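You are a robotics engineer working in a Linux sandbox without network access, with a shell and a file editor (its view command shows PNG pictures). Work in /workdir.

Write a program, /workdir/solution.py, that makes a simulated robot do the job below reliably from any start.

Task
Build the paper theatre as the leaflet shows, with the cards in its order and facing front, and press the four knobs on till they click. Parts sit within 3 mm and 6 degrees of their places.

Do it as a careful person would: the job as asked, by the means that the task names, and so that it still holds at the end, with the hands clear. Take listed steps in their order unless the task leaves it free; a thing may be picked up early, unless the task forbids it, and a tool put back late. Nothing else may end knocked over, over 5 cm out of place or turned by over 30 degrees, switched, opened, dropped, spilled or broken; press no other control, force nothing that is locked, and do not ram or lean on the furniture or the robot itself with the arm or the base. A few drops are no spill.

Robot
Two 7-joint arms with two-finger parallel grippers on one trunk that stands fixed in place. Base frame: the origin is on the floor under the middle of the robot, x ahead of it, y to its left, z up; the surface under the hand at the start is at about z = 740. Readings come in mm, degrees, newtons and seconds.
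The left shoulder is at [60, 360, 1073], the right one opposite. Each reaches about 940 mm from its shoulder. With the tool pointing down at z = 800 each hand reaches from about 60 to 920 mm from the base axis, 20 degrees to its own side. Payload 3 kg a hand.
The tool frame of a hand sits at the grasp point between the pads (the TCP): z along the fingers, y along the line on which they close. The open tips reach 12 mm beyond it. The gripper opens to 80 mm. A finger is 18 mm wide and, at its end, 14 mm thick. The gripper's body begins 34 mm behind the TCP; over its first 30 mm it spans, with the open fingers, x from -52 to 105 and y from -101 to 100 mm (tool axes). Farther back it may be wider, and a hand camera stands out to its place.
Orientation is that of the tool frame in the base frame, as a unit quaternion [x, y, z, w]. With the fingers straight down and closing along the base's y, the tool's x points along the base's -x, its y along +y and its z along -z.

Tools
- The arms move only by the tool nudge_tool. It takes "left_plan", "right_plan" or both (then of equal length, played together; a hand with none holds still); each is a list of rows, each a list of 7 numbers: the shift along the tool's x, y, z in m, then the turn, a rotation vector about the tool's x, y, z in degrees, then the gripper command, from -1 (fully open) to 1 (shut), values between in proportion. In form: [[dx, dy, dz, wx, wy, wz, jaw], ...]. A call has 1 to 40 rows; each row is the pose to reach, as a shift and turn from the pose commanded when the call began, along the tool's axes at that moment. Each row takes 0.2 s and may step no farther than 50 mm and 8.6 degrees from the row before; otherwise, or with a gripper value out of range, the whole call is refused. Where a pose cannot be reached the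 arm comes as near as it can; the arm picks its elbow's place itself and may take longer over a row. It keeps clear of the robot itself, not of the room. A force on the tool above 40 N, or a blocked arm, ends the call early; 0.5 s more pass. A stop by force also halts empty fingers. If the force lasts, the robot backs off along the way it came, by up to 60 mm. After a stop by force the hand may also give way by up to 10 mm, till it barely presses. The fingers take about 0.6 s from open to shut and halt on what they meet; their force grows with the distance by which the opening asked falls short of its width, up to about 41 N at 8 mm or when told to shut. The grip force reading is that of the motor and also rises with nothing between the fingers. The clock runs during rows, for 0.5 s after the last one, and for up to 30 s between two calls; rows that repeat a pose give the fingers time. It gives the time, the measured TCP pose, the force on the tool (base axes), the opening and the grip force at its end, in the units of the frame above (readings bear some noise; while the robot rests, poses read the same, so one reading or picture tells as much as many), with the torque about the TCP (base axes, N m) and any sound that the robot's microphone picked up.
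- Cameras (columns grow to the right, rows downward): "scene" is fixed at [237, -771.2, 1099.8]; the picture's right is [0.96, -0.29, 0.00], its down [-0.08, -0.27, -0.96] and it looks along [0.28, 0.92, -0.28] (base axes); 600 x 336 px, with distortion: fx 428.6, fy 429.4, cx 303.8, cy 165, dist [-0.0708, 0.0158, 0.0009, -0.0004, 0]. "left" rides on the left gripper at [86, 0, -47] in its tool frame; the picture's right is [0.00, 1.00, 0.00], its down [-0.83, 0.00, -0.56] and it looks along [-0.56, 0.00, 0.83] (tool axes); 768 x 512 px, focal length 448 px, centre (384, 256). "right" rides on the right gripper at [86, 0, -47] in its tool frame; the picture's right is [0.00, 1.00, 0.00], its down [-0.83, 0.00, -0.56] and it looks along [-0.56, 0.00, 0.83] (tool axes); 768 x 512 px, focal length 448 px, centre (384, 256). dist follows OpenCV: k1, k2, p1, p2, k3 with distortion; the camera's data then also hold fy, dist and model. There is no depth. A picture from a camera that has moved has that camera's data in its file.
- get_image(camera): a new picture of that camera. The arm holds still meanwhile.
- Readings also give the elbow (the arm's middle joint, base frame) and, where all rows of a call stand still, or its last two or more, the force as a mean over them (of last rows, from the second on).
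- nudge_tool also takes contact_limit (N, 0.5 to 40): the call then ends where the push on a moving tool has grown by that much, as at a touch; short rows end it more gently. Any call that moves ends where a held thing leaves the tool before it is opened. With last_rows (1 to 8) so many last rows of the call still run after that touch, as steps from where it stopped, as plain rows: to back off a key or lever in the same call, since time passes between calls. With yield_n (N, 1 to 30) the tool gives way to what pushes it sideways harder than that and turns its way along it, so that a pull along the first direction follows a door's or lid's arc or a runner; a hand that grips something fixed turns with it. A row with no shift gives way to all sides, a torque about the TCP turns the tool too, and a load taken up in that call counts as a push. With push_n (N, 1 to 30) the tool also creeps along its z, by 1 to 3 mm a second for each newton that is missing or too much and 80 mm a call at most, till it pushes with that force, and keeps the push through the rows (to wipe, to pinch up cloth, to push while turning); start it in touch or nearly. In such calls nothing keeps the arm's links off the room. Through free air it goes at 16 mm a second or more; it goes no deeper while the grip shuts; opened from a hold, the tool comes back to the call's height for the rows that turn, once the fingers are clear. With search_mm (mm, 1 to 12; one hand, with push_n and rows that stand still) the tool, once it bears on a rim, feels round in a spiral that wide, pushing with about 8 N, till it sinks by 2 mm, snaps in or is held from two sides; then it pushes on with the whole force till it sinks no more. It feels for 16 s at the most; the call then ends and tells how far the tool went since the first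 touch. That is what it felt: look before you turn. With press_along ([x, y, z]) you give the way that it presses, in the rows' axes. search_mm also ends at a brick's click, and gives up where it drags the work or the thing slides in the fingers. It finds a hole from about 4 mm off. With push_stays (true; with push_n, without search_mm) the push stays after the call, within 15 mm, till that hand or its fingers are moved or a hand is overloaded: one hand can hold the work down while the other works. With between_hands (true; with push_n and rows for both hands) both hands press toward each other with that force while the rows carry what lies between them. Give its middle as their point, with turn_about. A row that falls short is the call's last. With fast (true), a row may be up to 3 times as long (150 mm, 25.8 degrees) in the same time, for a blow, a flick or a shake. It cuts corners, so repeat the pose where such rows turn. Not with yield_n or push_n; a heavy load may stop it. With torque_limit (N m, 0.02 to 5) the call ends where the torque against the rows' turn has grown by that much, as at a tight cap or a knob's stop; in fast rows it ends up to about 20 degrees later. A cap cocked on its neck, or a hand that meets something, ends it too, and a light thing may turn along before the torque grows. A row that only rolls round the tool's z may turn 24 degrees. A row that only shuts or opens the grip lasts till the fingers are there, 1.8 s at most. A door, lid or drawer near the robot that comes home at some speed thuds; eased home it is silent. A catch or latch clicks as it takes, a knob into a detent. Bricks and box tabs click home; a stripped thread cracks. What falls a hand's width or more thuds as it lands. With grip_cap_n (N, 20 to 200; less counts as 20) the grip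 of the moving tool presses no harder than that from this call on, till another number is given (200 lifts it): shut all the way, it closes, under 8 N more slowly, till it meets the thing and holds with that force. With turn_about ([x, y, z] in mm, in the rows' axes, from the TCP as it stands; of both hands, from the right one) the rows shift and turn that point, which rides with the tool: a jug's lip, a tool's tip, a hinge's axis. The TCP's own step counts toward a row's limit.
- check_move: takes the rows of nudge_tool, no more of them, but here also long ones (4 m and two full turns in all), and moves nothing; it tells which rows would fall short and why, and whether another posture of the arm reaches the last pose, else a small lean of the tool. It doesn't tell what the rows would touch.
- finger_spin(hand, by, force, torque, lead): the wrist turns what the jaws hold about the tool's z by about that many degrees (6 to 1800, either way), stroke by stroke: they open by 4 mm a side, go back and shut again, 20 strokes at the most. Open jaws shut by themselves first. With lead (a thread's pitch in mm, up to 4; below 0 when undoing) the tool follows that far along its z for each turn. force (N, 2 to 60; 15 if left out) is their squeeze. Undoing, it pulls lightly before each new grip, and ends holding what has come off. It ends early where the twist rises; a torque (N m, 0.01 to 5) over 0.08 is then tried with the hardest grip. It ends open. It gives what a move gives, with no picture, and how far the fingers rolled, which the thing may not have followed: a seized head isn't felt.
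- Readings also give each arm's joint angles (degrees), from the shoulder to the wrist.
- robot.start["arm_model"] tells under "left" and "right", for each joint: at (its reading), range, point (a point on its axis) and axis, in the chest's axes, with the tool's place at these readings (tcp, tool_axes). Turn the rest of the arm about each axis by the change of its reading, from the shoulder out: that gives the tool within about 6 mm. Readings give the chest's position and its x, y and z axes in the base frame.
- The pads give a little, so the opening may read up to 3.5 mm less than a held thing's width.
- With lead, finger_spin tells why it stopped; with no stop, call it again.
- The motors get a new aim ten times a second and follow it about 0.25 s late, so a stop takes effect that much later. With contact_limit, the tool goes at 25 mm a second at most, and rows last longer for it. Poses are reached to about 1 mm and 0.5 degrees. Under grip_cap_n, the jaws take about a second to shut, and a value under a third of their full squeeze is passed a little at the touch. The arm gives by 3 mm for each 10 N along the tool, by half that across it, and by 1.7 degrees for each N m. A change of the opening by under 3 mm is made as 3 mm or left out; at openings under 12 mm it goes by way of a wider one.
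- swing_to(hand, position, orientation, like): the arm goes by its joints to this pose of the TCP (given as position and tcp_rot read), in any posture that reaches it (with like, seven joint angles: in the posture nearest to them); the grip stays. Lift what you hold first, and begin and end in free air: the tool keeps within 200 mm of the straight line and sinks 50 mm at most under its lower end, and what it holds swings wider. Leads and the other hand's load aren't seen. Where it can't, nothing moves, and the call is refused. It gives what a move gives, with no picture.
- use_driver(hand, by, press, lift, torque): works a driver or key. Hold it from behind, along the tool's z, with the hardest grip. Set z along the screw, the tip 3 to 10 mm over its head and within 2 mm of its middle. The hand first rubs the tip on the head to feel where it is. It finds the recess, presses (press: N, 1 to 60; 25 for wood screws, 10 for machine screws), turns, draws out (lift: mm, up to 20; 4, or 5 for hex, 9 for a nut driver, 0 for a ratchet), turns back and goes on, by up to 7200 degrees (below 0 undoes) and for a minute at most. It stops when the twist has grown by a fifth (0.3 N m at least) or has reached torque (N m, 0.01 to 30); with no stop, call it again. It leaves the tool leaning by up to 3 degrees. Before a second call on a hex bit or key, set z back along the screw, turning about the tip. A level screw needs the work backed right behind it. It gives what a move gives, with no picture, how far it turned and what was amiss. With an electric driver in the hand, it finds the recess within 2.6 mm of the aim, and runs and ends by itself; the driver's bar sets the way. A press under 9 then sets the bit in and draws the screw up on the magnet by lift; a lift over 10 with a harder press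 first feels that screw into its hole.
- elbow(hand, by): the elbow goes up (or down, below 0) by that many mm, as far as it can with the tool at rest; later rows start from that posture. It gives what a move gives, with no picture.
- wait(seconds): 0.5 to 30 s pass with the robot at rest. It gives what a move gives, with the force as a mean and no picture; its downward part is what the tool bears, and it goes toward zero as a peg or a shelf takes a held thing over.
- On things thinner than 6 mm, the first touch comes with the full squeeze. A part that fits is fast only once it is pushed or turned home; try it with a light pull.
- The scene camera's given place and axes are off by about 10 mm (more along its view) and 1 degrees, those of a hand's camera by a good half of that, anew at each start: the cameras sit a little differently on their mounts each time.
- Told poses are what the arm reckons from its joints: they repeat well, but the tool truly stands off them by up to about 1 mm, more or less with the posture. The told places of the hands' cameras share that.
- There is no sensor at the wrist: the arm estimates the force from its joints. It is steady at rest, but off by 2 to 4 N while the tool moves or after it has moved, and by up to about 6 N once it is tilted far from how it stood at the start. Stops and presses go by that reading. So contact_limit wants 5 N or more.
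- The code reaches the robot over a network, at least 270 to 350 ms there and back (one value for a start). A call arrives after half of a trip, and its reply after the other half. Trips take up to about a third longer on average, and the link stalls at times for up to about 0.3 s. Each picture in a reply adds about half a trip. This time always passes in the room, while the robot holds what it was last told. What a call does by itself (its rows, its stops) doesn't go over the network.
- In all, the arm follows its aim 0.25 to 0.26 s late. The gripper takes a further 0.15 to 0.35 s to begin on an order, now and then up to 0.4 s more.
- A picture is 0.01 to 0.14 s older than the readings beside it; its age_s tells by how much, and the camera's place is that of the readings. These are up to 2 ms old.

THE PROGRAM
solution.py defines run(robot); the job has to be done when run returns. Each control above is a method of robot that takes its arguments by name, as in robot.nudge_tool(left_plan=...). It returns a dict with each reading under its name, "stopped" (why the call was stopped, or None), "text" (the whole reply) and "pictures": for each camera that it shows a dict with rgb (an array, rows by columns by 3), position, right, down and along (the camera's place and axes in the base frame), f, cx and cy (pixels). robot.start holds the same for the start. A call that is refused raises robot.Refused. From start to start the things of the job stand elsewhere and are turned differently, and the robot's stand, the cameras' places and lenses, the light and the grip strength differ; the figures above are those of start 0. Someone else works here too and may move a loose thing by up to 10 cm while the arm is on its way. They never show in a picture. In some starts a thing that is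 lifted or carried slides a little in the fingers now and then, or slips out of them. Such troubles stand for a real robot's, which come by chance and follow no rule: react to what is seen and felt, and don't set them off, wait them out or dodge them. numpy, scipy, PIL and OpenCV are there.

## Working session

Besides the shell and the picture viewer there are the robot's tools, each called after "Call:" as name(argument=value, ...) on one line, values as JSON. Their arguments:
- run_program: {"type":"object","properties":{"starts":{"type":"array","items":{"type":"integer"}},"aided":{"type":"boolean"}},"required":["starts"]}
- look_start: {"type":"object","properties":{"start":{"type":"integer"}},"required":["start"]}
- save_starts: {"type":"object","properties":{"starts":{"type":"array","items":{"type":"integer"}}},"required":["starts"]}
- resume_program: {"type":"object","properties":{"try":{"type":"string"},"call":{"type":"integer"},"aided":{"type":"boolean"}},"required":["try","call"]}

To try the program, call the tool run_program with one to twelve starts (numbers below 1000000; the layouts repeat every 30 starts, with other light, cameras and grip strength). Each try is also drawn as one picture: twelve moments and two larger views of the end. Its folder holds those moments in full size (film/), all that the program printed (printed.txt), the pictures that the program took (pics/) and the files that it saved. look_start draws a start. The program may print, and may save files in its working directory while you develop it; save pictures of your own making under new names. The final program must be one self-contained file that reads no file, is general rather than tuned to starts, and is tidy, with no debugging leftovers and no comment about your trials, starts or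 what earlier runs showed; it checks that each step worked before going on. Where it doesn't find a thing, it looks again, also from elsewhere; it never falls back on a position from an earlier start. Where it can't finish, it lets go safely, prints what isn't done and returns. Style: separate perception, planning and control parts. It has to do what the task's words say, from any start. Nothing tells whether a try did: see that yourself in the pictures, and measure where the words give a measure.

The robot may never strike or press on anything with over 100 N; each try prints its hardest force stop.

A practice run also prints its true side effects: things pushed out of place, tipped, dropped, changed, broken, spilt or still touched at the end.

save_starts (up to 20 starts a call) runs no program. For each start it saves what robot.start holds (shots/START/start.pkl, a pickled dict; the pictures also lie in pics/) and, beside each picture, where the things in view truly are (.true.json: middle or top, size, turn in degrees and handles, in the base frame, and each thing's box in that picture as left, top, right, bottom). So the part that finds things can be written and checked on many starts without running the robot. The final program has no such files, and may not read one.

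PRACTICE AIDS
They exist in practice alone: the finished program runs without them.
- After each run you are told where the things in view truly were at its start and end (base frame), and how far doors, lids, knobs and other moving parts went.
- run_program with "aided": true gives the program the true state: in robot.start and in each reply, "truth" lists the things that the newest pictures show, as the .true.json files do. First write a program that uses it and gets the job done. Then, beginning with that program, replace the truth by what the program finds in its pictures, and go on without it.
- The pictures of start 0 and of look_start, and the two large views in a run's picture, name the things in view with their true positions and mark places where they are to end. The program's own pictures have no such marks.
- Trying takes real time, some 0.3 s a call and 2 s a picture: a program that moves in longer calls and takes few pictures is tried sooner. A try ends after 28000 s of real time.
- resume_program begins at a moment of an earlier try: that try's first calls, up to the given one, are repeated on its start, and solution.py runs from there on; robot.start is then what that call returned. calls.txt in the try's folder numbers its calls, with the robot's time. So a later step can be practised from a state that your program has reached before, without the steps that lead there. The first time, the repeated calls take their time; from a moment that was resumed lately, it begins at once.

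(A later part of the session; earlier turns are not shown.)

```bash
cd /workdir && wc -l src/*.py && cat src/70_job.py
```

```text
   74 src/10_geometry.py
  224 src/20_kit.py
  329 src/30_perception.py
  133 src/40_scene.py
   65 src/50_planning.py
   63 src/55_planner.py
  113 src/60_control.py
  205 src/70_job.py
   37 src/90_dev.py
 1243 total
# ======================================================================================================================
# The job
# ======================================================================================================================

# Hand poses from which the left camera overlooks the table: x, y, z, yaw and pitch. The right one mirrors them.
OVERLOOKS = [(560, 30, 1130, 0, 15), (670, 220, 1120, 0, 15), (500, 220, 1130, 0, 20)]


class Builder:
    def __init__(self, robot):
        self.robot = robot
        self.arms = {side: Arm(robot, side) for side in ("left", "right")}
        self.reaches = {side: arm.reach for side, arm in self.arms.items()}
        self.scene = Scene()

    def go(self, arm, target):
        """Takes an arm to a pose, once the other one is out of the way."""
        for other in self.arms.values():
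            if other is not arm and length(offset(other.aim, other.rest)) > 20:
                other.travel(other.rest, self.scene.headroom())
        arm.travel(target, self.scene.headroom())

    def overlook(self, arm, spot):
        x, y, z, yaw, pitch = spot
        self.go(arm, hand_pose(x, arm.reach.sign * y, z, arm.reach.sign * yaw, pitch))
        return arm.look()

    def survey(self):
        views = []
        for arm in self.arms.values():
            views += self.calibrate(arm, [self.overlook(arm, spot) for spot in OVERLOOKS])
        for kind in self.scene.missing():
            self.scene.discover(kind, views)
        if self.scene.missing():
            raise Trouble("not found: " + ", ".join(self.scene.missing()))
        for name in ("card rack", "figure stand"):
            self.inspect(self.scene[name])

    def calibrate(self, arm, views):
        sightings = [(view.told, self.scene.sight_stage(view)) for view in views]
        stage = self.scene["stage"]
        for yaw, pitch in ((-5, -10), (55, -5), (105, 0), (150, 15)):
            hand = looking_at(stage.pose[:3, 3] + (0, 0, 35), 320, -arm.reach.sign * yaw, pitch)
            if arm.reach.strain(hand) < 0.7:
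                self.go(arm, hand)
                views.append(arm.look())
                sightings.append((views[-1].told, self.scene.sight_stage(views[-1])))
        sightings = [sighting for sighting in sightings if sighting[1] is not None]
        misfits = arm.eye.calibrate(sightings)
        log("calibrated", arm.side, offset(np.eye(4), arm.eye.correction), misfits)  # DEV
        stage.local = levelled(sightings[-1][0] @ arm.eye.correction @ sightings[-1][1], TABLE)
        return views

    def inspect(self, stand):
        distance = 400 if stand.kind == "card rack" else 260
        options = [(arm, looking_at(stand.pose[:3, 3] + (0, 0, 45), distance, yaw_of(stand.pose) + turn, -3))
                   for arm in self.arms.values() for turn in (90, -90, 60, -60, 120, -120)]
        options = [(arm, hand) for arm, hand in options if arm.reach.strain(hand) < 0.4 and hand[0, 3] > 300]
        for arm, hand in sorted(options, key=lambda option: length(offset(option[0].aim, option[1])))[:4]:
            self.go(arm, hand)
            view = arm.look()
            if self.scene.follow(view, stand) and self.scene.name_parts(view, stand):
                return
        raise Trouble(f"cannot tell the parts on the {stand.name} apart")

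    def watch(self, arm, base):
        """Looks at a thing on the table. Returns the view, or None where the thing is no longer at its known place."""
        before = base.pose
        view = arm.look()
        if self.scene.follow(view, base):
            return view if length(offset(before, base.pose)) < 8 else None
        raise Trouble(f"lost sight of the {base.name}")

    def pick(self, part, seats):
        way, scene = HANDLING[part.kind], self.scene
        base = part.parent or part
        for _ in range(5):
            plan = plan_transfer(scene, self.reaches, part, seats)
            if plan.side is None:
                raise Trouble(f"no arm can bring the {part.name} to its place")
            log("PICK", part.name, plan.side, round(plan.cost, 2), offset(DOWN, plan.grasp))  # DEV
            arm = self.arms[plan.side]
            arm.opening = OPEN
            self.go(arm, arm.above(raised(part.pose @ plan.grasp, 70), scene.headroom()))
            view = self.watch(arm, base)
            if view is None:
                continue
            arm.opening = way.opening
            arm.glide(raised(part.pose @ plan.grasp, part.shape.bounds()[1][2] - way.point[2] + 25), step=20)
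            view = self.watch(arm, base)
            if view is None:
                continue
            if base is not part:
                share = scene.focus(view, part)
                log("   focus", round(share, 2), offset(part.seat, part.local))  # DEV
            stop = arm.creep(part.pose @ plan.grasp)
            if stop:
                raise Trouble(f"touched something on the way to the {part.name}: {stop}")
            arm.grip(0)
            log("   gripped", arm.width, arm.reply[arm.side + "_grip_force"], arm.force, offset(part.pose @ plan.grasp, arm.pose))  # DEV
            if abs(arm.width - way.width) > 1.5:
                raise Trouble(f"the {part.name} is not in the fingers")
            miss = offset(arm.pose, part.pose @ plan.grasp) * (part.kind != "knob", 0, 1, 0, part.kind != "knob", 0)
            arm.load, arm.pads.local, arm.pads.seat = part, np.eye(4), np.eye(4)
            part.parent, part.local = arm.pads, pose(miss[:3], miss[3:]) @ inverse(plan.grasp)
            arm.glide(raised(arm.aim, 20), step=5)
            return arm, plan.seat
        raise Trouble(f"the {part.name} keeps moving")

    def feel(self, arm, view):
        share = best_fit(view, self.scene.things, arm.pads, [arm.pads.seat], (0.7, 0.6, 0.7, 0.5, 0.3, 0.5), 6)
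        log("   in hand", round(share, 2), offset(arm.pads.seat, arm.pads.local), arm.width)  # DEV
        return share

    def carry(self, arm, seat):
        stage, way = self.scene["stage"], HANDLING[arm.load.kind]
        aside = pose((0, -4 * (arm.load.kind == "wall"), 0))
        for _ in range(5):
            self.go(arm, arm.above(arm.bringing(raised(stage.pose @ seat @ aside, way.entry + 40)), self.scene.headroom()))
            for height in (9, None):
                view = self.watch(arm, stage)
                if view is None:
                    break
                self.feel(arm, view)
                log("   at", offset(stage.pose @ seat, arm.load.pose))  # DEV
                if height is None:
                    return view
                arm.glide(arm.bringing(stage.pose @ raised(seat @ aside, way.entry + 22)),
                          arm.bringing(stage.pose @ raised(seat, way.entry + height)), step=10)
        raise Trouble("the stage keeps moving")

    def lower(self, arm, place, *ways, limit=7):
        """Lowers the load through poses relative to its place, till it is there or touches. Returns its height."""
        arm.creep(*[arm.bringing(place @ way) for way in ways], limit=limit)
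        log("   lowered", offset(place, arm.load.pose), arm.force, bool(arm.reply["stopped"]), _extra(arm.reply))  # DEV
        return offset(place, arm.load.pose)[2]

    def slot_in(self, arm, place):
        way = HANDLING[arm.load.kind]
        slant, swing = (1.2, 1.7) if arm.load.kind == "wall" else (0.0, 0.9)
        slant = pose(turn=(0, slant * np.sign(place[:3, 0] @ arm.aim[:3, 0]), 0))
        height = self.lower(arm, place, raised(slant, way.entry + 3.5), slant)
        for _ in range(3):
            if height < 3.5:
                return True
            rim = [place @ pose((0, 0, height + 98.3), (angle, 0, 0)) @ raised(slant, -100) for angle in (0, -swing, swing, 0)]
            arm.move(*map(arm.bringing, rim), step=2, turn_step=0.25)
            log("   rubbed", offset(place, arm.load.pose), arm.force, bool(arm.reply["stopped"]))  # DEV
            height = self.lower(arm, place, slant)
        return height < 3.5

    def slide_in(self, arm, place):
        way = HANDLING["card"]
        walls = [thing for thing in self.scene.parts_of(self.scene["stage"]) if thing.kind == "wall"]
        left, right = sorted(apply(inverse(place) @ wall.pose, (0, -4, 112))[0] for wall in walls)
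        log("   walls", left, right)  # DEV
        ways = [((left + right) / 2, 3, 0)]
        if right - left < 128:
            ways = [(right - 64.3, 6, 2.5), (right - 64.3, -0.3, 2.5), (left + 64.6, -0.3, 2.5), (left + 64.3, -3, 0)]
        ways = [pose((x, 0, way.entry + z), (0, tilt, 0)) for x, z, tilt in ways + [(0, -8, 0)]]
        return self.lower(arm, place, *ways, raised(np.eye(4), way.release), limit=9) < way.release + 3

    def put_over(self, arm, place):
        way = HANDLING[arm.load.kind]
        height = self.lower(arm, place, raised(np.eye(4), way.entry + 3), np.eye(4), limit=8)
        if arm.load.kind == "knob" and height < way.entry - 3:
            height = self.lower(arm, place, raised(np.eye(4), -10), limit=24)
        return height < 3

    def insert(self, arm, seat, view):
        stage, part = self.scene["stage"], arm.load
        way = HANDLING[part.kind]
        fitting = {"figure": self.slot_in, "wall": self.slot_in, "card": self.slide_in}.get(part.kind, self.put_over)
        if not fitting(arm, stage.pose @ seat):
            arm.look()
            raise Trouble(f"the {part.name} did not go in")
        arm.grip(way.opening)
        arm.load, part.parent = None, stage
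        part.local = part.seat = seat
        arm.glide(arm.above(raised(arm.aim, 70), self.scene.headroom()), step=20)
        view = arm.look()
        for thing in self.scene.parts_of(stage):
            if thing.kind == "wall":
                thing.local = thing.seat @ pose(turn=(WALL_LEAN * (part.kind == "wall"), 0, 0))
        self.scene.follow(view, stage)
        log("   VERIFY", part.name, round(self.scene.focus(view, part), 2), offset(seat, part.local))

    def build(self):
        self.survey()
        stage = self.scene["stage"]
        for name, seats in building_steps():
            if any(length(thing.seat[:3, 3] - seats[0][:3, 3]) < 1 for thing in self.scene.parts_of(stage)):
                continue
            _snapshot(self)  # DEV
            part = next(thing for thing in self.scene.things if thing.name == name and thing.parent is not stage)
            arm, seat = self.pick(part, seats)
            self.insert(arm, seat, self.carry(arm, seat))


def run(robot):
    builder = Builder(robot)
    try:
        builder.build()
    except Trouble as trouble:
        print("Not done:", trouble)
```

```bash
cd /workdir && cat src/60_control.py && cat src/55_planner.py
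```

```text
# ======================================================================================================================
# Control
# ======================================================================================================================

OPEN = 80.0


class Trouble(Exception):
    """A step did not work."""


class Arm:
    """One arm with its gripper and its camera."""

    def __init__(self, robot, side):
        self.robot, self.side = robot, side
        self.reach = Reach(side, robot.start)
        self.eye = Eye()
        self.reply = robot.start
        self.aim = self.pose
        self.opening = self.width
        self.hand = Thing("hand", Shape(), self.pose)
        self.pads = Thing("pads", Shape(), parent=self.hand)
        self.load = None
        self.rest = hand_pose(380, self.reach.sign * 560, 1060)

    @property
    def pose(self):
        turn = Rotation.from_quat(self.reply[self.side + "_tcp_rot"]).as_rotvec(degrees=True)
        return pose(self.reply[self.side + "_position"], turn)

    @property
    def width(self):
        return self.reply[self.side + "_width"]

    @property
    def force(self):
        return np.array(self.reply[self.side + "_contact_force"])

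    def look(self):
        picture = self.robot.get_image(camera=self.side)["pictures"][self.side]
        view = View(picture, self.eye, self.pose, self.width)
        self.hand.local = view.hand
        return view

    def bringing(self, place):
        """The pose of the hand that has its load at this place."""
        return place @ inverse(self.pads.local @ self.load.local)

    def play(self, poses, **options):
        """Sends the poses as rows. Returns why the arm was stopped, or None."""
        jaw = float(np.clip(1 - 2 * self.opening / OPEN, -1, 1))
        for first in range(0, len(poses), 40):
            batch = poses[first:first + 40]
            rows = []
            for hand in batch:
                step = offset(self.aim, hand)
                if rows and length(step[3:] - rows[-1][3:6]) > 90:
                    step[3:] -= 360 * unit(step[3:])
                rows.append([*(step[:3] / 1000).tolist(), *step[3:].tolist(), jaw])
            self.reply = self.robot.nudge_tool(**{self.side + "_plan": rows}, **options)
            self.hand.local = self.pose
            if self.reply["stopped"] or length(offset(batch[-1], self.pose)) > 12:
                self.aim = self._nearest_on([self.aim] + batch) if "contact_limit" in options else self.pose
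                return self.reply["stopped"] or "the arm fell short"
            self.aim = batch[-1]
        return None

    def _nearest_on(self, poses):
        """The pose on the way through these poses that is nearest to the hand."""
        steps = [(start, offset(start, end)) for start, end in zip(poses, poses[1:])]
        way = [start @ pose(share * step[:3], share * step[3:]) for start, step in steps for share in np.linspace(0, 1, 26)]
        reached = self.pose[:3, 3]
        return min(way, key=lambda hand: length(hand[:3, 3] - reached))

    def move(self, *targets, step=40.0, turn_step=7.0, **options):
        """Goes straight from target to target. Returns why the arm was stopped, or None."""
        poses = []
        for start, end in zip((self.aim,) + targets, targets):
            poses += poses[-1:] * (step > 10) + self.reach.path(start, end, step, turn_step)
        return self.play(poses, **options)

    def glide(self, *targets, **options):
        """A move through free air. Its end tells how the commanded pose really lies."""
        stop = self.move(*targets, **options)
        if stop:
            raise Trouble(f"the {self.side} arm did not get there: {stop}")
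        miss = offset(self.aim, self.pose)
        miss *= 1.0 if length(miss) > 1.5 else 0.5
        self.aim = self.aim @ pose(miss[:3], miss[3:])

    def creep(self, *targets, limit=10.0):
        """A slow move that ends at a touch. Returns why the arm was stopped, or None."""
        return self.move(*targets, step=5.0, turn_step=2.0, contact_limit=limit)

    def above(self, hand, height):
        """The pose, raised as far as it takes to bring the hand and its load above the height."""
        points = [corner for box in hand_boxes(self.opening) for corner in itertools.product(*box)]
        if self.load is not None:
            points += list(apply(self.pads.local @ self.load.local, self.load.shape.corners))
        return raised(hand, max(0.0, height - apply(hand, points)[:, 2].min()))

    def travel(self, target, height):
        """Goes up to the height, across, and down to the target."""
        stops = [self.above(end, height) for end in (self.aim, target) if self.above(end, height)[2, 3] > end[2, 3] + 2]
        pace = {} if self.load is None else {"step": 30.0, "turn_step": 6.0}
        self.glide(*stops, target, **pace)

    def grip(self, opening):
        self.opening = opening
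        self.play([self.aim])


# How each kind of part is handled: its width in the fingers, their opening around it, the grasp point in the part,
# the shifts and tilts within its plane that a grasp may have, and how far above its seat it enters and is let go.
Handling = collections.namedtuple("Handling", "width opening point shifts tilts entry release")
HANDLING = {"figure": Handling(4.0, 22, (0, 0, 26), (0,), (0, -8, 8, -16, 16, -24, 24), TAB, 0),
            "wall": Handling(13.0, 32, (0, -2.5, 102), (0, -20, 20), (0, -8, 8, -16, 16, -24, 24), FOOT, 0),
            "card": Handling(2.0, 18, (0, 0, 100), (0, -25, 25), (0, -8, 8, -16, 16), WALL_TOP - FLOOR, 15),
            "roof": Handling(14.0, 36, (0, 0, 25), (0, -15, 15), (0, -8, 8, -16, 16), POST_TOP - WALL_TOP, 0),
            "knob": Handling(16.3, 32, (0, 0, 15), (0,), (0,), POST_TOP - ROOF_TOP, 0)}
Plan = collections.namedtuple("Plan", "cost side grasp seat")


def building_steps():
    """The steps of the leaflet: the name of a part and the poses on the stage that are right for it."""
    steps = [(name, [upright(x, y, FLOOR - TAB, yaw) for yaw in (0, 180)]) for name, (x, y) in zip(FIGURE_COLOURS, SLOTS)]
    steps += [("wall", [upright(side * WALL_X, BOX_MIDDLE, FLOOR - FOOT, -90 * side)]) for side in SIGNS]
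    steps += [(name, [upright(0, BOX_MIDDLE + y, FLOOR)]) for name, y in zip(CARD_COLOURS, GROOVES)]
    steps += [("roof", [upright(0, BOX_MIDDLE, WALL_TOP, yaw) for yaw in (0, 180)])]
    return steps + [("knob", [upright(x, y, ROOF_TOP, yaw) for yaw in range(0, 360, 30)]) for x, y in POSTS]


def grasps(kind):
    """The ways to hold a part, the plainest first: a cost and the tool's pose in the part's frame."""
    way = HANDLING[kind]
    yaws = (0, 90, 180, 270) if kind == "knob" else (0, 180)
    choices = sorted(((shift / 60) ** 2 + (tilt / 30) ** 2, shift, tilt, yaw)
                     for shift in way.shifts for tilt in way.tilts for yaw in yaws)
    return [(cost, pose(np.add(way.point, (shift, 0, 0)), (0, tilt, 0)) @ upright(0, 0, 0, yaw) @ DOWN)
            for cost, shift, tilt, yaw in choices]


def clearance(hand, opening, points):
    """The least distance between the hand at this pose and the points."""
    boxes = hand_boxes(opening)
    local = apply(inverse(hand), points[length(points - hand[:3, 3]) < 190])[:, None]
    return length(np.maximum(0, np.maximum(boxes[..., 0] - local, local - boxes[..., 1]))).min(initial=99)


def awkwardness(reach, hand, height, opening, obstacles):
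    """How hard it is to come down to a pose from a height. From 1 on, it cannot be done."""
    strain = max(reach.strain(hand), reach.strain(raised(hand, max(0, height - hand[2, 3]))))
    if strain >= 1:
        return np.inf
    crowding = max(0.0, (12 - clearance(hand, opening, obstacles)) / 10.5) ** 2
    return strain + crowding + 0.1 * (reach.split(hand)[2] / 150) ** 2 if crowding < 1 else np.inf


def plan_transfer(scene, reaches, part, seats, stage=None):
    """The easiest way to bring a part to one of its seats, with the stage where it is or at the given pose."""
    way = HANDLING[part.kind]
    obstacles = scene.obstacles(part)
    height = scene.headroom() + way.point[2]
    best = Plan(np.inf, None, None, None)
    for (cost, grasp), (side, reach) in itertools.product(grasps(part.kind), reaches.items()):
        if cost < best.cost and clearance(grasp, way.opening + 10, part.shape.cloud) > 3:
            cost += awkwardness(reach, part.pose @ grasp, height, way.opening, obstacles)
            for seat in seats if cost < best.cost else []:
                hand = raised(scene["stage"].pose @ seat @ grasp, way.release)
                total = cost + awkwardness(reach, hand, height, way.opening, obstacles)
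                if total < best.cost:
                    best = Plan(total, side, grasp, seat)
    return best
```

```bash
cd /workdir && cat src/20_kit.py
```

```text
# ======================================================================================================================
# The kit: shapes of the parts and their places
# ======================================================================================================================

TABLE = 740.0
SIGNS = (-1, 1)
FLOOR = 18.0                        # top of the stage's plate
TAB = 8.0                           # how deep a figure sits in the plate
FOOT = 10.0                         # how deep a wall sits in it
WALL_LEAN = 2.8                     # a wall that nothing holds leans this far towards its ribs
WALL_TOP = FLOOR - FOOT + 112.0
ROOF_TOP = WALL_TOP + 8.0
POST_TOP = 138.0
BOX_MIDDLE = 16.0                   # walls, cards and roof lie this far behind the middle of the plate
POSTS = [(77.7 * i, BOX_MIDDLE + 42.0 * j) for j in (1, -1) for i in SIGNS]
GROOVES = [45.0 - 15.0 * i for i in range(7)]
SLOTS = [(-52.0, -62.0), (0.0, -62.0), (52.0, -62.0)]
WALL_X = 70.5

# As the leaflet shows them: the figures from left to right and the cards from back to front, with their colours.
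FIGURE_COLOURS = {"tree": [(35, 90, 45), (35, 90, 45), (60, 125, 55)],
                  "house": [(170, 135, 35), (170, 135, 35), (150, 50, 30)],
                  "boat": [(35, 50, 115), (200, 190, 175), (200, 190, 175)]}
CARD_COLOURS = {"sky": (240, 150, 40), "cloud": (225, 220, 210), "mountain": (125, 85, 170), "hill": (70, 120, 190),
                "lake": (55, 160, 160), "meadow": (115, 170, 55), "curtain": (200, 60, 55)}
# Where these colours are: rows of points (distances from the middle, height) and the depth of the face.
PAINT = {"figure": (FIGURE_COLOURS, [((5, 7, 9), 13), ((2, 3, 4), 23), ((2, 3), 31)], 2.2),
         "card": (CARD_COLOURS, [((10, 20, 30, 40, 50, 60), 95)], 1.2)}
FIGURE_PROFILES = {"tree": [(11, 8), (11, 11), (15, 16), (0, 50)],
                   "house": [(14, 8), (14, 27), (16, 27), (0, 42)],
                   "boat": [(11, 8), (17, 17), (14, 17), (0, 46)]}


class Shape:
    """A rigid shape: the edges that show in pictures, the convex solids that hide things, and its colour from above."""

    def __init__(self, tone=None):
        self.edges = []             # start, end, direction of the darker side (zero where unknown)
        self.rods = []              # upright cylinders: x, y, radius, bottom, top
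        self.solids = []            # half spaces: outward normals, distances
        self.corners = []
        self.patches = []           # points of the top face, which has the given tone
        self.tone = tone

    def line(self, start, end, dark=(0, 0, 0)):
        self.edges.append((start, end, dark))

    def ring(self, points, hole=False, trim=0.0):
        points = np.array(points, float)
        for start, end in zip(points, np.roll(points, -1, axis=0)):
            cut = trim * unit(end - start)
            self.line(start + cut, end - cut, hole * unit(points.mean(axis=0) - (start + end) / 2))

    def rectangle(self, x, y, z, half_x, half_y, **style):
        self.ring([(x + i * half_x, y + j * half_y, z) for i, j in ((-1, -1), (1, -1), (1, 1), (-1, 1))], **style)

    def circle(self, x, y, z, radius, **style):
        self.ring([(x + radius * np.cos(a), y + radius * np.sin(a), z) for a in np.arange(16) * np.pi / 8], **style)

    def solid(self, corners):
        planes = np.unique(ConvexHull(corners).equations.round(6), axis=0)
        self.solids.append((planes[:, :3], -planes[:, 3]))
        self.corners.extend(corners)

    def box(self, xs, ys, zs):
        self.solid(list(itertools.product(xs, ys, zs)))

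    def rod(self, x, y, radius, bottom, top, rounding):
        self.rods.append((x, y, radius, bottom, top - rounding))
        levels = ((radius, bottom), (radius, top - rounding), (radius - rounding, top))
        self.solid([(x + r * np.cos(a), y + r * np.sin(a), z) for a in np.arange(8) * np.pi / 4 for r, z in levels])

    def bounds(self):
        return np.min(self.corners, axis=0), np.max(self.corners, axis=0)

    def hull(self):
        low, high = self.bounds()
        return np.vstack([np.eye(3), -np.eye(3)]), np.concatenate([high, -low])

    def cloud(self):
        """Points along all edges and rods, for judging distances."""
        lines = [edge[:2] for edge in self.edges]
        lines += [((x + i * r, y + j * r, low), (x + i * r, y + j * r, high + 2))
                  for x, y, r, low, high in self.rods for i, j in ((1, 0), (-1, 0), (0, 1), (0, -1))]
        return np.vstack([self.corners] + [np.linspace(a, b, 2 + int(length(np.subtract(b, a)) / 4))
                                           for a, b in lines])


def slab_shape(half_x, half_y, height, tone="dark"):
    shape = Shape(tone)
    shape.rectangle(0, 0, height, half_x, half_y, trim=3.0)
    shape.box((-half_x, half_x), (-half_y, half_y), (0, height))
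    shape.patches = [(x, y, height) for x in np.linspace(5 - half_x, half_x - 5, 2 + int(half_x / 14))
                     for y in np.linspace(5 - half_y, half_y - 5, 2 + int(half_y / 14))]
    return shape


def stage_shape():
    """The front of the stage is towards its -y."""
    shape = slab_shape(90, 80, FLOOR, "light")
    for x, y in SLOTS:
        shape.rectangle(x, y, FLOOR, 8.2, 2.15, hole=True)
    for side in SIGNS:
        shape.rectangle(side * WALL_X, BOX_MIDDLE, FLOOR, 4.15, 54.25, hole=True)
    for x, y in POSTS:
        shape.rod(x, y, 2.45, FLOOR, POST_TOP, 1.5)
    return shape


def flat_shape(half_outline, thickness):
    """Flat parts stand on their origin, with x along the foot and y through the faces."""
    shape = Shape()
    outline = half_outline + [(-x, z) for x, z in half_outline[::-1] if x]
    faces = (-thickness / 2, thickness / 2)
    for y in faces:
        shape.ring([(x, y, z) for x, z in outline])
    for x, z in outline:
        shape.line(*[(x, y, z) for y in faces])
    for low, high in zip(half_outline, half_outline[1:]):
        if high[1] > low[1]:
            shape.solid([(i * x, y, z) for x, z in (low, high) for i in SIGNS for y in faces])
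    return shape


def figure_shape(profile):
    return flat_shape([(6.8, 0), (8, 1.2), (8, TAB)] + profile, 4)


def card_shape():
    return flat_shape([(62.5, 0), (65.5, 5), (65.5, 100)], 2)


def wall_shape():
    """The ribs are on the -y side, and they taper at the top."""
    shape = flat_shape([(52, 0), (54, 2), (54, 112)], 8)
    borders = [54.0] + [groove + i * 1.4 for groove in GROOVES for i in (1, -1)] + [-54.0]
    for high, low in zip(borders[::2], borders[1::2]):
        profile = [(low, FOOT), (low, 108), (low + 1.4, 112), (high - 1.4, 112), (high, 108), (high, FOOT)]
        shape.ring([(x, -9, z) for x, z in profile])
        for x, z in profile:
            if z != 108:
                shape.line((x, -9, z), (x, -4, z))
        shape.solid([(x, y, z) for x, z in profile for y in (-9, -3.5)])
    return shape


def roof_shape():
    shape = Shape("light")
    shape.rectangle(0, 0, 8, 90, 60, trim=3.0)
    shape.box((-90, 90), (-13, 13), (0, 8))
    for side in SIGNS:
        shape.rectangle(0, side * 32, 8, 58, 19)
        shape.box((side * 58, side * 90), (-60, 60), (0, 8))
        shape.box((-90, 90), (side * 51, side * 60), (0, 8))
        shape.patches += [(side * x, y, 8) for x in (64, 85) for y in range(-54, 55, 18)]
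        shape.patches += [(x, side * 55.5, 8) for x in range(-45, 46, 18)]
    for x, y in POSTS:
        shape.circle(x, y - BOX_MIDDLE, 8, 3.0, hole=True)
    crest = [(-45, 8), (-45, 18), (-20, 36), (0, 40), (20, 36), (45, 18), (45, 8)]
    for y in (-7, 7):
        shape.ring([(x, y, z) for x, z in crest])
    for x in (-45, 45):
        shape.line((x, -7, 8), (x, 7, 8))
    shape.solid([(x, y, z) for x, z in crest for y in (-7, 7)])
    return shape


def knob_shape():
    shape = Shape()
    shape.rod(0, 0, 8.5, 0, 18, 4)
    shape.circle(0, 0, 0, 8.55)
    return shape


def hand_boxes(opening):
    """The hand in its tool frame, as ranges of x, y and z: body, plug box, camera, its bracket, wrist and fingers."""
    boxes = [((-21, 21), (-102, 101), (-112, -34)), ((-53, -21), (-18, 18), (-82, -41)),
             ((72, 106), (-17, 17), (-78, -40)), ((21, 80), (-8, 8), (-95, -60)), ((-32, 32), (-40, 40), (-112, -64)),
             ((-46, 46), (-46, 46), (-260, -96))]
    for side in SIGNS:
        for half_x, inner, outer, zs in ((9.2, 0, 14.5, (-6, 12)), (10, 6, 20, (-15, -6)), (11, 10, 27, (-34, -15))):
            boxes.append(((-half_x, half_x), sorted(side * (opening / 2 + y) for y in (inner, outer)), zs))
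    return np.array(boxes, float)


class Thing:
    """A shape at a pose. The pose is kept relative to whatever carries the thing: a stand, the stage or a hand."""

    def __init__(self, kind, shape, local=None, parent=None, name=None):
        self.kind, self.name, self.shape, self.parent = kind, name or kind, shape, parent
        self.local = self.seat = np.eye(4) if local is None else local

    @property
    def pose(self):
        return self.local if self.parent is None else self.parent.pose @ self.local

    def carries(self, thing):
        return thing is not None and (thing is self or self.carries(thing.parent))

    def attach(self, parent):
        """Lets another carrier take the thing along, from where it is."""
        self.local = self.pose if parent is None else inverse(parent.pose) @ self.pose
        self.parent = parent


def stocked(kind):
    """A thing that stands on the table, followed by the parts that it holds in a new kit."""
    if kind == "stage":
        return [Thing(kind, stage_shape())]
    if kind == "roof":
        return [Thing(kind, roof_shape())]
    size, part, shape, places = {
        "card rack": ((75, 146, 17), "card", card_shape(), [(0, 42 * i, 5) for i in range(-3, 4)]),
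        "wall stand": ((75, 62.5, 15), "wall", wall_shape(), [(40 * i, 0, 5, -90 * i) for i in SIGNS]),
        "figure stand": ((78.5, 20, 14), "figure", figure_shape(FIGURE_PROFILES["boat"]),
                         [(55 * i, 0, 6) for i in (-1, 0, 1)]),
        "knob strip": ((89.5, 16, 10), "knob", knob_shape(), [(45 * i - 67.5, 0, 10) for i in range(4)]),
    }[kind]
    stand = Thing(kind, slab_shape(*size))
    return [stand] + [Thing(part, shape, upright(*place), stand) for place in places]
```

```bash
cd /workdir && cat src/30_perception.py
```

```text
# ======================================================================================================================
# Perception
# ======================================================================================================================

# How far a pose may be off before a fit: x, y, z and the turns about them.
ON_TABLE = (10, 10, 1, 0.1, 0.1, 5)
ANY_POSE = (20, 20, 20, 5, 5, 5)

WORKSPACE = (620, 0), (370, 540)    # middle and half size of the part of the table where things are looked for


def pierce(origin, rays, normals, distances):
    """Which of the rays, each as long as it is given, run into a convex solid."""
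    speed = normals @ rays.T
    crossing = (distances - 0.1 - normals @ origin)[:, None] / np.where(speed == 0, 1e-12, speed)
    return np.where(speed < 0, crossing, 0).max(axis=0, initial=0) < np.where(speed >= 0, crossing, 1).min(axis=0, initial=1)


def hidden_from(camera, points, things):
    """Which of the points lie behind or inside one of the things."""
    hidden = np.zeros(len(points), bool)
    for thing in things:
        back = inverse(thing.pose)
        origin = apply(back, camera)
        rays = apply(back, points) - origin
        doubtful = ~hidden & pierce(origin, rays, *thing.shape.hull)
        if doubtful.any():
            hidden[doubtful] = np.any([pierce(origin, rays[doubtful], *solid) for solid in thing.shape.solids], axis=0)
    return hidden


class Eye:
    """A hand camera: where it is said to sit on the hand, and the correction from there to where it truly sits."""

    def __init__(self):
        self.mounts = []
        self.correction = np.eye(4)

    @property
    def mount(self):
        first = self.mounts[0]
        mean = np.mean([offset(first, other) for other in self.mounts], axis=0)
        return first @ pose(mean[:3], mean[3:])

    def calibrate(self, sightings):
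        """Finds the correction under which a thing, seen from several sides, stands at one place on the table.

        A sighting is the told pose of the camera and the pose of the thing in the camera. Returns each one's misfit.
        """
        first = sightings[0][0] @ sightings[0][1]
        first = upright(*first[:2, 3], TABLE, yaw_of(first))

        def misfits(values):
            correction, place = pose(values[:3], values[3:6]), first @ pose(values[6:9], values[9:])
            return np.array([offset(place, told @ correction @ seen) for told, seen in sightings]) * (1, 1, 1, 4, 4, 4)

        def cost(values):
            return np.append(misfits(values) / 0.3, values / (9, 9, 9, 1, 1, 1, 99, 99, 0.3, 0.1, 0.1, 99))

        values = least_squares(cost, np.zeros(12), loss="soft_l1").x
        self.correction = pose(values[:3], values[3:6])
        return length(misfits(values))


class View:
    """A picture of a hand camera, with the pose and the opening of that hand."""

    def __init__(self, picture, eye, hand_reading, opening):
        self.told = np.eye(4)
        axes = np.array([picture["right"], picture["down"], picture["along"]]).T
        self.told[:3, :3] = Rotation.from_matrix(axes).as_matrix()
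        self.told[:3, 3] = picture["position"]
        if len(eye.mounts) < 8:
            eye.mounts.append(inverse(hand_reading) @ self.told)
        self.eye = eye
        self.hand = self.told @ inverse(eye.mount)
        self.focal = picture["f"]
        self.centre = np.array([picture["cx"], picture["cy"]]) - 0.5
        self.rgb = cv2.GaussianBlur(np.asarray(picture["rgb"], np.float32), (0, 0), 0.7)
        self.size = np.array(self.rgb.shape[1::-1])
        self.grain = float(np.median(length(np.diff(self.rgb[::4], axis=1))))
        self.grey = self._table_colour()
        self.fingers = Thing("fingers", Shape(), self.hand)
        for box in hand_boxes(opening)[-6:]:
            self.fingers.shape.box(*(box + [[-1, 1], [-0.1, 0.1], [0, 1]]))

    def _table_colour(self):
        colours = self.rgb[::8, ::8].reshape(-1, 3)
        colours = colours[colours.max(axis=1) > np.percentile(colours.max(axis=1), 30) - 1]
        saturation = np.ptp(colours, axis=1) / (colours.max(axis=1) + 1)
        greenish = colours[:, 1] - (colours[:, 0] + colours[:, 2]) / 2 > 0.05 * colours[:, 1]
        saturation = saturation + 0.2 * greenish
        return np.median(colours[saturation <= max(0.22, np.percentile(saturation, 3))], axis=0) + 1

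    @property
    def pose(self):
        return self.told @ self.eye.correction

    def project(self, points):
        local = apply(inverse(self.pose), points)
        return local[..., :2] / np.maximum(local[..., 2:], 1e-3) * self.focal + self.centre

    def shows(self, points, things):
        """Which of the points are in the picture and not hidden by the fingers or the things."""
        pixels = self.project(points)
        seen = np.all((pixels > 4) & (pixels < self.size - 5), axis=1)
        seen[seen] = ~hidden_from(self.pose[:3, 3], points[seen], [self.fingers, *things])
        return seen

    def sample(self, pixels, interpolation=cv2.INTER_LINEAR):
        pixels = np.clip(pixels, -100, 3000).astype(np.float32)
        return cv2.remap(self.rgb, pixels[..., 0], pixels[..., 1], interpolation, borderMode=cv2.BORDER_REPLICATE)

    def colours(self, points):
        """The colours at these points, relative to the grey of the table."""
        return self.sample(self.project(points)[None])[0] / self.grey

    def edges_near(self, pixels, normals, polarity, radius):
        """For each pixel, the offsets along its normal and the strengths (0 to 1) of the likeliest edges near it."""
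        steps = np.arange(-radius - 1, radius + 1.01, 0.5)
        line = pixels[:, None] + steps[:, None] * normals[:, None]
        along = normals[:, None, ::-1] * (1, -1)
        profile = sum(self.sample(line + k * along, cv2.INTER_CUBIC) for k in (-1.5, 0, 1.5)) / 3
        change = profile[:, 2:] - profile[:, :-2]
        slope = length(change) * (change.sum(axis=2) * polarity[:, None] <= 0)
        before, middle, after = slope[:, :-2], slope[:, 1:-1], slope[:, 2:]
        places = steps[2:-2] + 0.25 * (before - after) / np.minimum(before - 2 * middle + after, -1e-6)
        excess = np.maximum(middle - 2.0 - 1.5 * self.grain, 0) * ((middle >= before) & (middle > after))
        strength = excess / (excess + 8.0)
        best = np.argsort(-strength, axis=1)[:, :4]
        return np.take_along_axis(places, best, 1).clip(-99, 99), np.take_along_axis(strength, best, 1)


class Trace:
    """Points on those edges of a thing that a view should show."""

    def __init__(self, view, thing, world):
        self.view, self.thing = view, thing
        edges = np.array(thing.shape.edges + self._rod_outlines(), float)
        ends = view.project(apply(thing.pose, edges[:, :2]))
        counts = np.clip(length(ends[:, 1] - ends[:, 0]) / 5, 1, 40).astype(int)
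        edge = np.repeat(np.arange(len(edges)), counts)
        share = np.concatenate([(np.arange(count) + 0.8) / (count + 0.6) for count in counts])
        points = edges[edge, 0] + share[:, None] * (edges[edge, 1] - edges[edge, 0])
        seen = view.shows(apply(thing.pose, points), world)
        self.edge, self.points = edge[seen], points[seen]
        along = unit(edges[:, 1] - edges[:, 0])[self.edge]
        self.pixels = self.now()
        self.normals = unit(self.now(0.01 * along) - self.pixels)[:, ::-1] * (1, -1)
        self.polarity = np.sign(((self.now(0.01 * edges[self.edge, 2]) - self.pixels) * self.normals).sum(axis=1))
        self.weights = np.minimum(1, 2 / np.sqrt(np.bincount(self.edge)[self.edge]))
        self.weights[self._creases(along) & (self.polarity == 0)] *= 0.35
        self.places = self.strengths = np.zeros((0, 4))

    def _creases(self, along):
        """Which points have the thing itself on both of their sides in the picture. Such edges are often faint."""
        camera = apply(inverse(self.thing.pose), self.view.pose[:3, 3])
        rays = self.points - camera
        aside = 0.4 * unit(np.cross(rays, along))
        return np.all([np.any([pierce(camera, 3 * (rays + side * aside), *solid) for solid in self.thing.shape.solids], axis=0)
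                       for side in SIGNS], axis=0)

    def _rod_outlines(self):
        camera = apply(inverse(self.thing.pose), self.view.pose[:3, 3])[:2]
        lines = []
        for x, y, radius, low, high in self.thing.shape.rods:
            ray = np.array([x, y]) - camera
            sine = min(1.0, radius / length(ray))
            for side in SIGNS:
                point = (x, y) + radius * (side * np.sqrt(1 - sine ** 2) * unit(ray)[::-1] * (1, -1) - sine * unit(ray))
                lines.append(((*point, low), (*point, high), (0, 0, 0)))
        return lines

    def now(self, shift=0.0):
        return self.view.project(apply(self.thing.pose, self.points + shift))

    def search(self, radius):
        if len(self.points):
            self.places, self.strengths = self.view.edges_near(self.pixels, self.normals, self.polarity, radius)
        return self

    def errors(self, scale):
        """Distance of each point from the edge that suits it best, and the trust in that match."""
        gaps = self.places - ((self.now() - self.pixels) * self.normals).sum(axis=1)[:, None]
        trust = self.strengths / (1 + (gaps / scale) ** 2) ** 2
        best = (np.arange(len(gaps)), trust.argmax(axis=1))
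        return gaps[best], trust[best]

    def slopes(self, mover):
        """How the points move across their edges when the thing itself, or one that carries it, moves."""
        if not mover.carries(self.thing):
            return np.zeros((len(self.points), 6))
        points = apply(self.thing.pose, self.points)
        local = apply(inverse(self.view.pose), points)
        pull = np.column_stack([self.normals, -(self.normals * local[:, :2]).sum(axis=1) / local[:, 2]])
        pull = (pull * self.view.focal / local[:, 2:]) @ self.view.pose[:3, :3].T @ mover.pose[:3, :3]
        return np.hstack([pull, np.radians(np.cross(apply(inverse(mover.pose), points), pull))])

    def tally(self):
        """How much of the expected edges the picture has, and how much is expected."""
        found = (np.clip(1.5 - np.abs(self.places), 0, 1) * (self.strengths > 0.1)).max(axis=1)
        return np.array([found @ self.weights, self.weights.sum()])


def tally(view, world, things):
    return sum((Trace(view, thing, world).search(2.5).tally() for thing in things), np.zeros(2))


def support(view, world, carrier):
    """The share of the expected edges of a thing, and of all that it carries, which the view has."""
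    found, expected = tally(view, world, filter(carrier.carries, world))
    return float(found / (expected + 2))


def fit(view, world, slack, radius=6.0, traced=None):
    """Moves the things in slack, within their slack, so that they and what they carry lie on the view's edges."""
    things = list(slack)
    traced = traced or [thing for thing in world if any(mover.carries(thing) for mover in things)]
    anchors = [thing.local for thing in things]
    stiffness = 1 / np.concatenate([slack[thing] for thing in things]).astype(float) ** 2
    for reach in (radius, max(radius / 2, 2.5), 2.5):
        traces = [Trace(view, thing, world).search(reach) for thing in traced]
        slopes = np.vstack([np.hstack([trace.slopes(thing) for thing in things]) for trace in traces])
        for scale in reach * np.array([1.0, 0.8, 0.6, 0.45, 0.35]):
            errors, trust = np.hstack([trace.errors(scale) for trace in traces])
            weights = 4 * trust * np.concatenate([trace.weights for trace in traces])
            drift = np.concatenate([offset(anchor, thing.local) for anchor, thing in zip(anchors, things)])
            step = np.linalg.solve((slopes.T * weights) @ slopes + np.diag(stiffness),
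                                   slopes.T @ (weights * errors) - stiffness * drift)
            for thing, change in zip(things, step.reshape(-1, 6)):
                thing.local = thing.local @ pose(change[:3], change[3:])


def best_fit(view, world, thing, guesses, slack, radius=5.0, enough=1.0):
    """Fits the thing from each guess, till one has enough support, and leaves it at the best. Returns its support."""
    best, most = thing.local, -1.0
    for guess in guesses:
        thing.local = guess
        fit(view, world, {thing: slack}, radius)
        share = support(view, world, thing)
        if share > most + 0.01:
            best, most = thing.local, share
        if most >= enough:
            break
    thing.local = best
    return most


def tones(colours):
    """How much the colours (relative to the table) look like light wood, dark wood and the bare table."""
    red, green, blue = np.moveaxis(colours, -1, 0)
    wood = np.clip(((red - blue) / (red + blue + 0.02) - 0.06) / 0.1, 0, 1) * (red > 0.95 * green)
    light = np.clip((green - 0.55) / 0.2, 0, 1)
    bare = np.clip((0.28 - np.ptp(colours, axis=-1) / (colours.max(axis=-1) + 0.02)) / 0.1, 0, 1)
    return {"light": wood * light, "dark": wood * (1 - light), "bare": bare}


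def top_maps(views, xs, ys, height):
    """Edge directions and tones on a level plane, merged from the views."""
    grid = np.stack(np.broadcast_arrays(xs[:, None], ys[None, :], height), axis=-1)
    sums, cover = {}, 0.0
    for view in views:
        seen = view.shows(grid[::4, ::4].reshape(-1, 3), []).reshape(grid[::4, ::4].shape[:2])
        seen = cv2.resize(cv2.erode(seen.astype(np.float32), np.ones((3, 3))), grid.shape[1::-1])
        weight = seen * unit(view.pose[:3, 3] - grid)[..., 2].astype(np.float32) ** 6
        colours = cv2.GaussianBlur(view.sample(view.project(grid)) / view.grey, (0, 0), 0.7)
        dx, dy = np.gradient(np.sqrt(colours), axis=(0, 1))
        xx, yy, xy = (cv2.GaussianBlur(part.sum(axis=2), (0, 0), 0.7) for part in (dx * dx, dy * dy, dx * dy))
        maps = {"cos": (xx - yy) / (xx + yy + 0.002), "sin": 2 * xy / (xx + yy + 0.002), **tones(colours)}
        for name, values in maps.items():
            sums[name] = sums.get(name, 0.0) + weight * values
        cover = cover + weight
    return {name: (values / (cover + 1e-3)).astype(np.float32) for name, values in sums.items()}


def top_features(family, from_view=None):
    """Clues to a stand with its parts, seen from above: x, y, height, kind of clue, direction and weight."""
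    base = family[0]
    low, high = base.shape.bounds()
    edges, patches = [], []
    for thing in family:
        local = inverse(base.pose) @ thing.pose
        for start, end in apply(local, [edge[:2] for edge in thing.shape.edges]):
            count = int(length(end - start) / 8)
            if abs(end[2] - start[2]) < 2 and count:
                angle = np.arctan2(*(end - start)[1::-1])
                edges += [(*point, "edge", angle) for point in np.linspace(start, end, 2 * count + 1)[1::2]]
        patches += [(*apply(local, point), thing.shape.tone, 0) for point in thing.shape.patches]
    border = Shape()
    border.rectangle(0, 0, base.shape.patches[0][2], high[0] + 12, high[1] + 12)
    around = [(*point, "bare", 0) for start, end, _ in border.edges for point in np.linspace(start, end, 8)[1:]]
    features = []
    for group, weight in ((edges, 1.0), (patches, 0.7), (around, 0.4)):
        if from_view is not None:
            seen = ~hidden_from(from_view.pose[:3, 3], apply(base.pose, [clue[:3] for clue in group]), family)
            group = list(itertools.compress(group, seen))
        else:
            group = [clue for clue in group if abs(clue[2] - around[0][2]) < 1]
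        features += [(*clue, weight / len(group)) for clue in group]
    return features


def sweep(views, features, middle, span, yaws, count, cell=2.0):
    """The best few different poses on the table, within span of middle, at which the views show the features."""
    margin = int(max(np.hypot(*clue[:2]) for clue in features) / cell) + 2
    xs, ys = (centre + cell * np.arange(-int(half / cell) - margin, int(half / cell) + margin + 1)
              for centre, half in zip(middle, span))
    levels = {level: top_maps(views, xs, ys, TABLE + level) for level in {2 * round(clue[2] / 2) for clue in features}}
    size = (len(xs) - 2 * margin, len(ys) - 2 * margin)
    peaks = []
    for yaw in yaws:
        turn = upright(0, 0, 0, yaw)[:2, :2]
        score = np.zeros(size, np.float32)
        for x, y, z, kind, angle, weight in features:
            i, j = margin + np.round(turn @ (x, y) / cell).astype(int)
            double = 2 * (angle + np.radians(yaw))
            for name, factor in ({"cos": -np.cos(double), "sin": -np.sin(double)} if kind == "edge" else {kind: 1}).items():
                cv2.scaleAdd(levels[2 * round(z / 2)][name][i:i + size[0], j:j + size[1]], weight * factor, score, score)
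        for _ in range(3):
            i, j = np.unravel_index(score.argmax(), size)
            peaks.append((float(score[i, j]), upright(xs[margin + i], ys[margin + j], TABLE, yaw)))
            score[max(i - 5, 0):i + 6, max(j - 5, 0):j + 6] = -9
    chosen = []
    for score, place in sorted(peaks, key=lambda peak: -peak[0]):
        if len(chosen) < count and all(length(offset(other, place)) > 10 for _, other in chosen):
            chosen.append((score, place))
    return chosen
```

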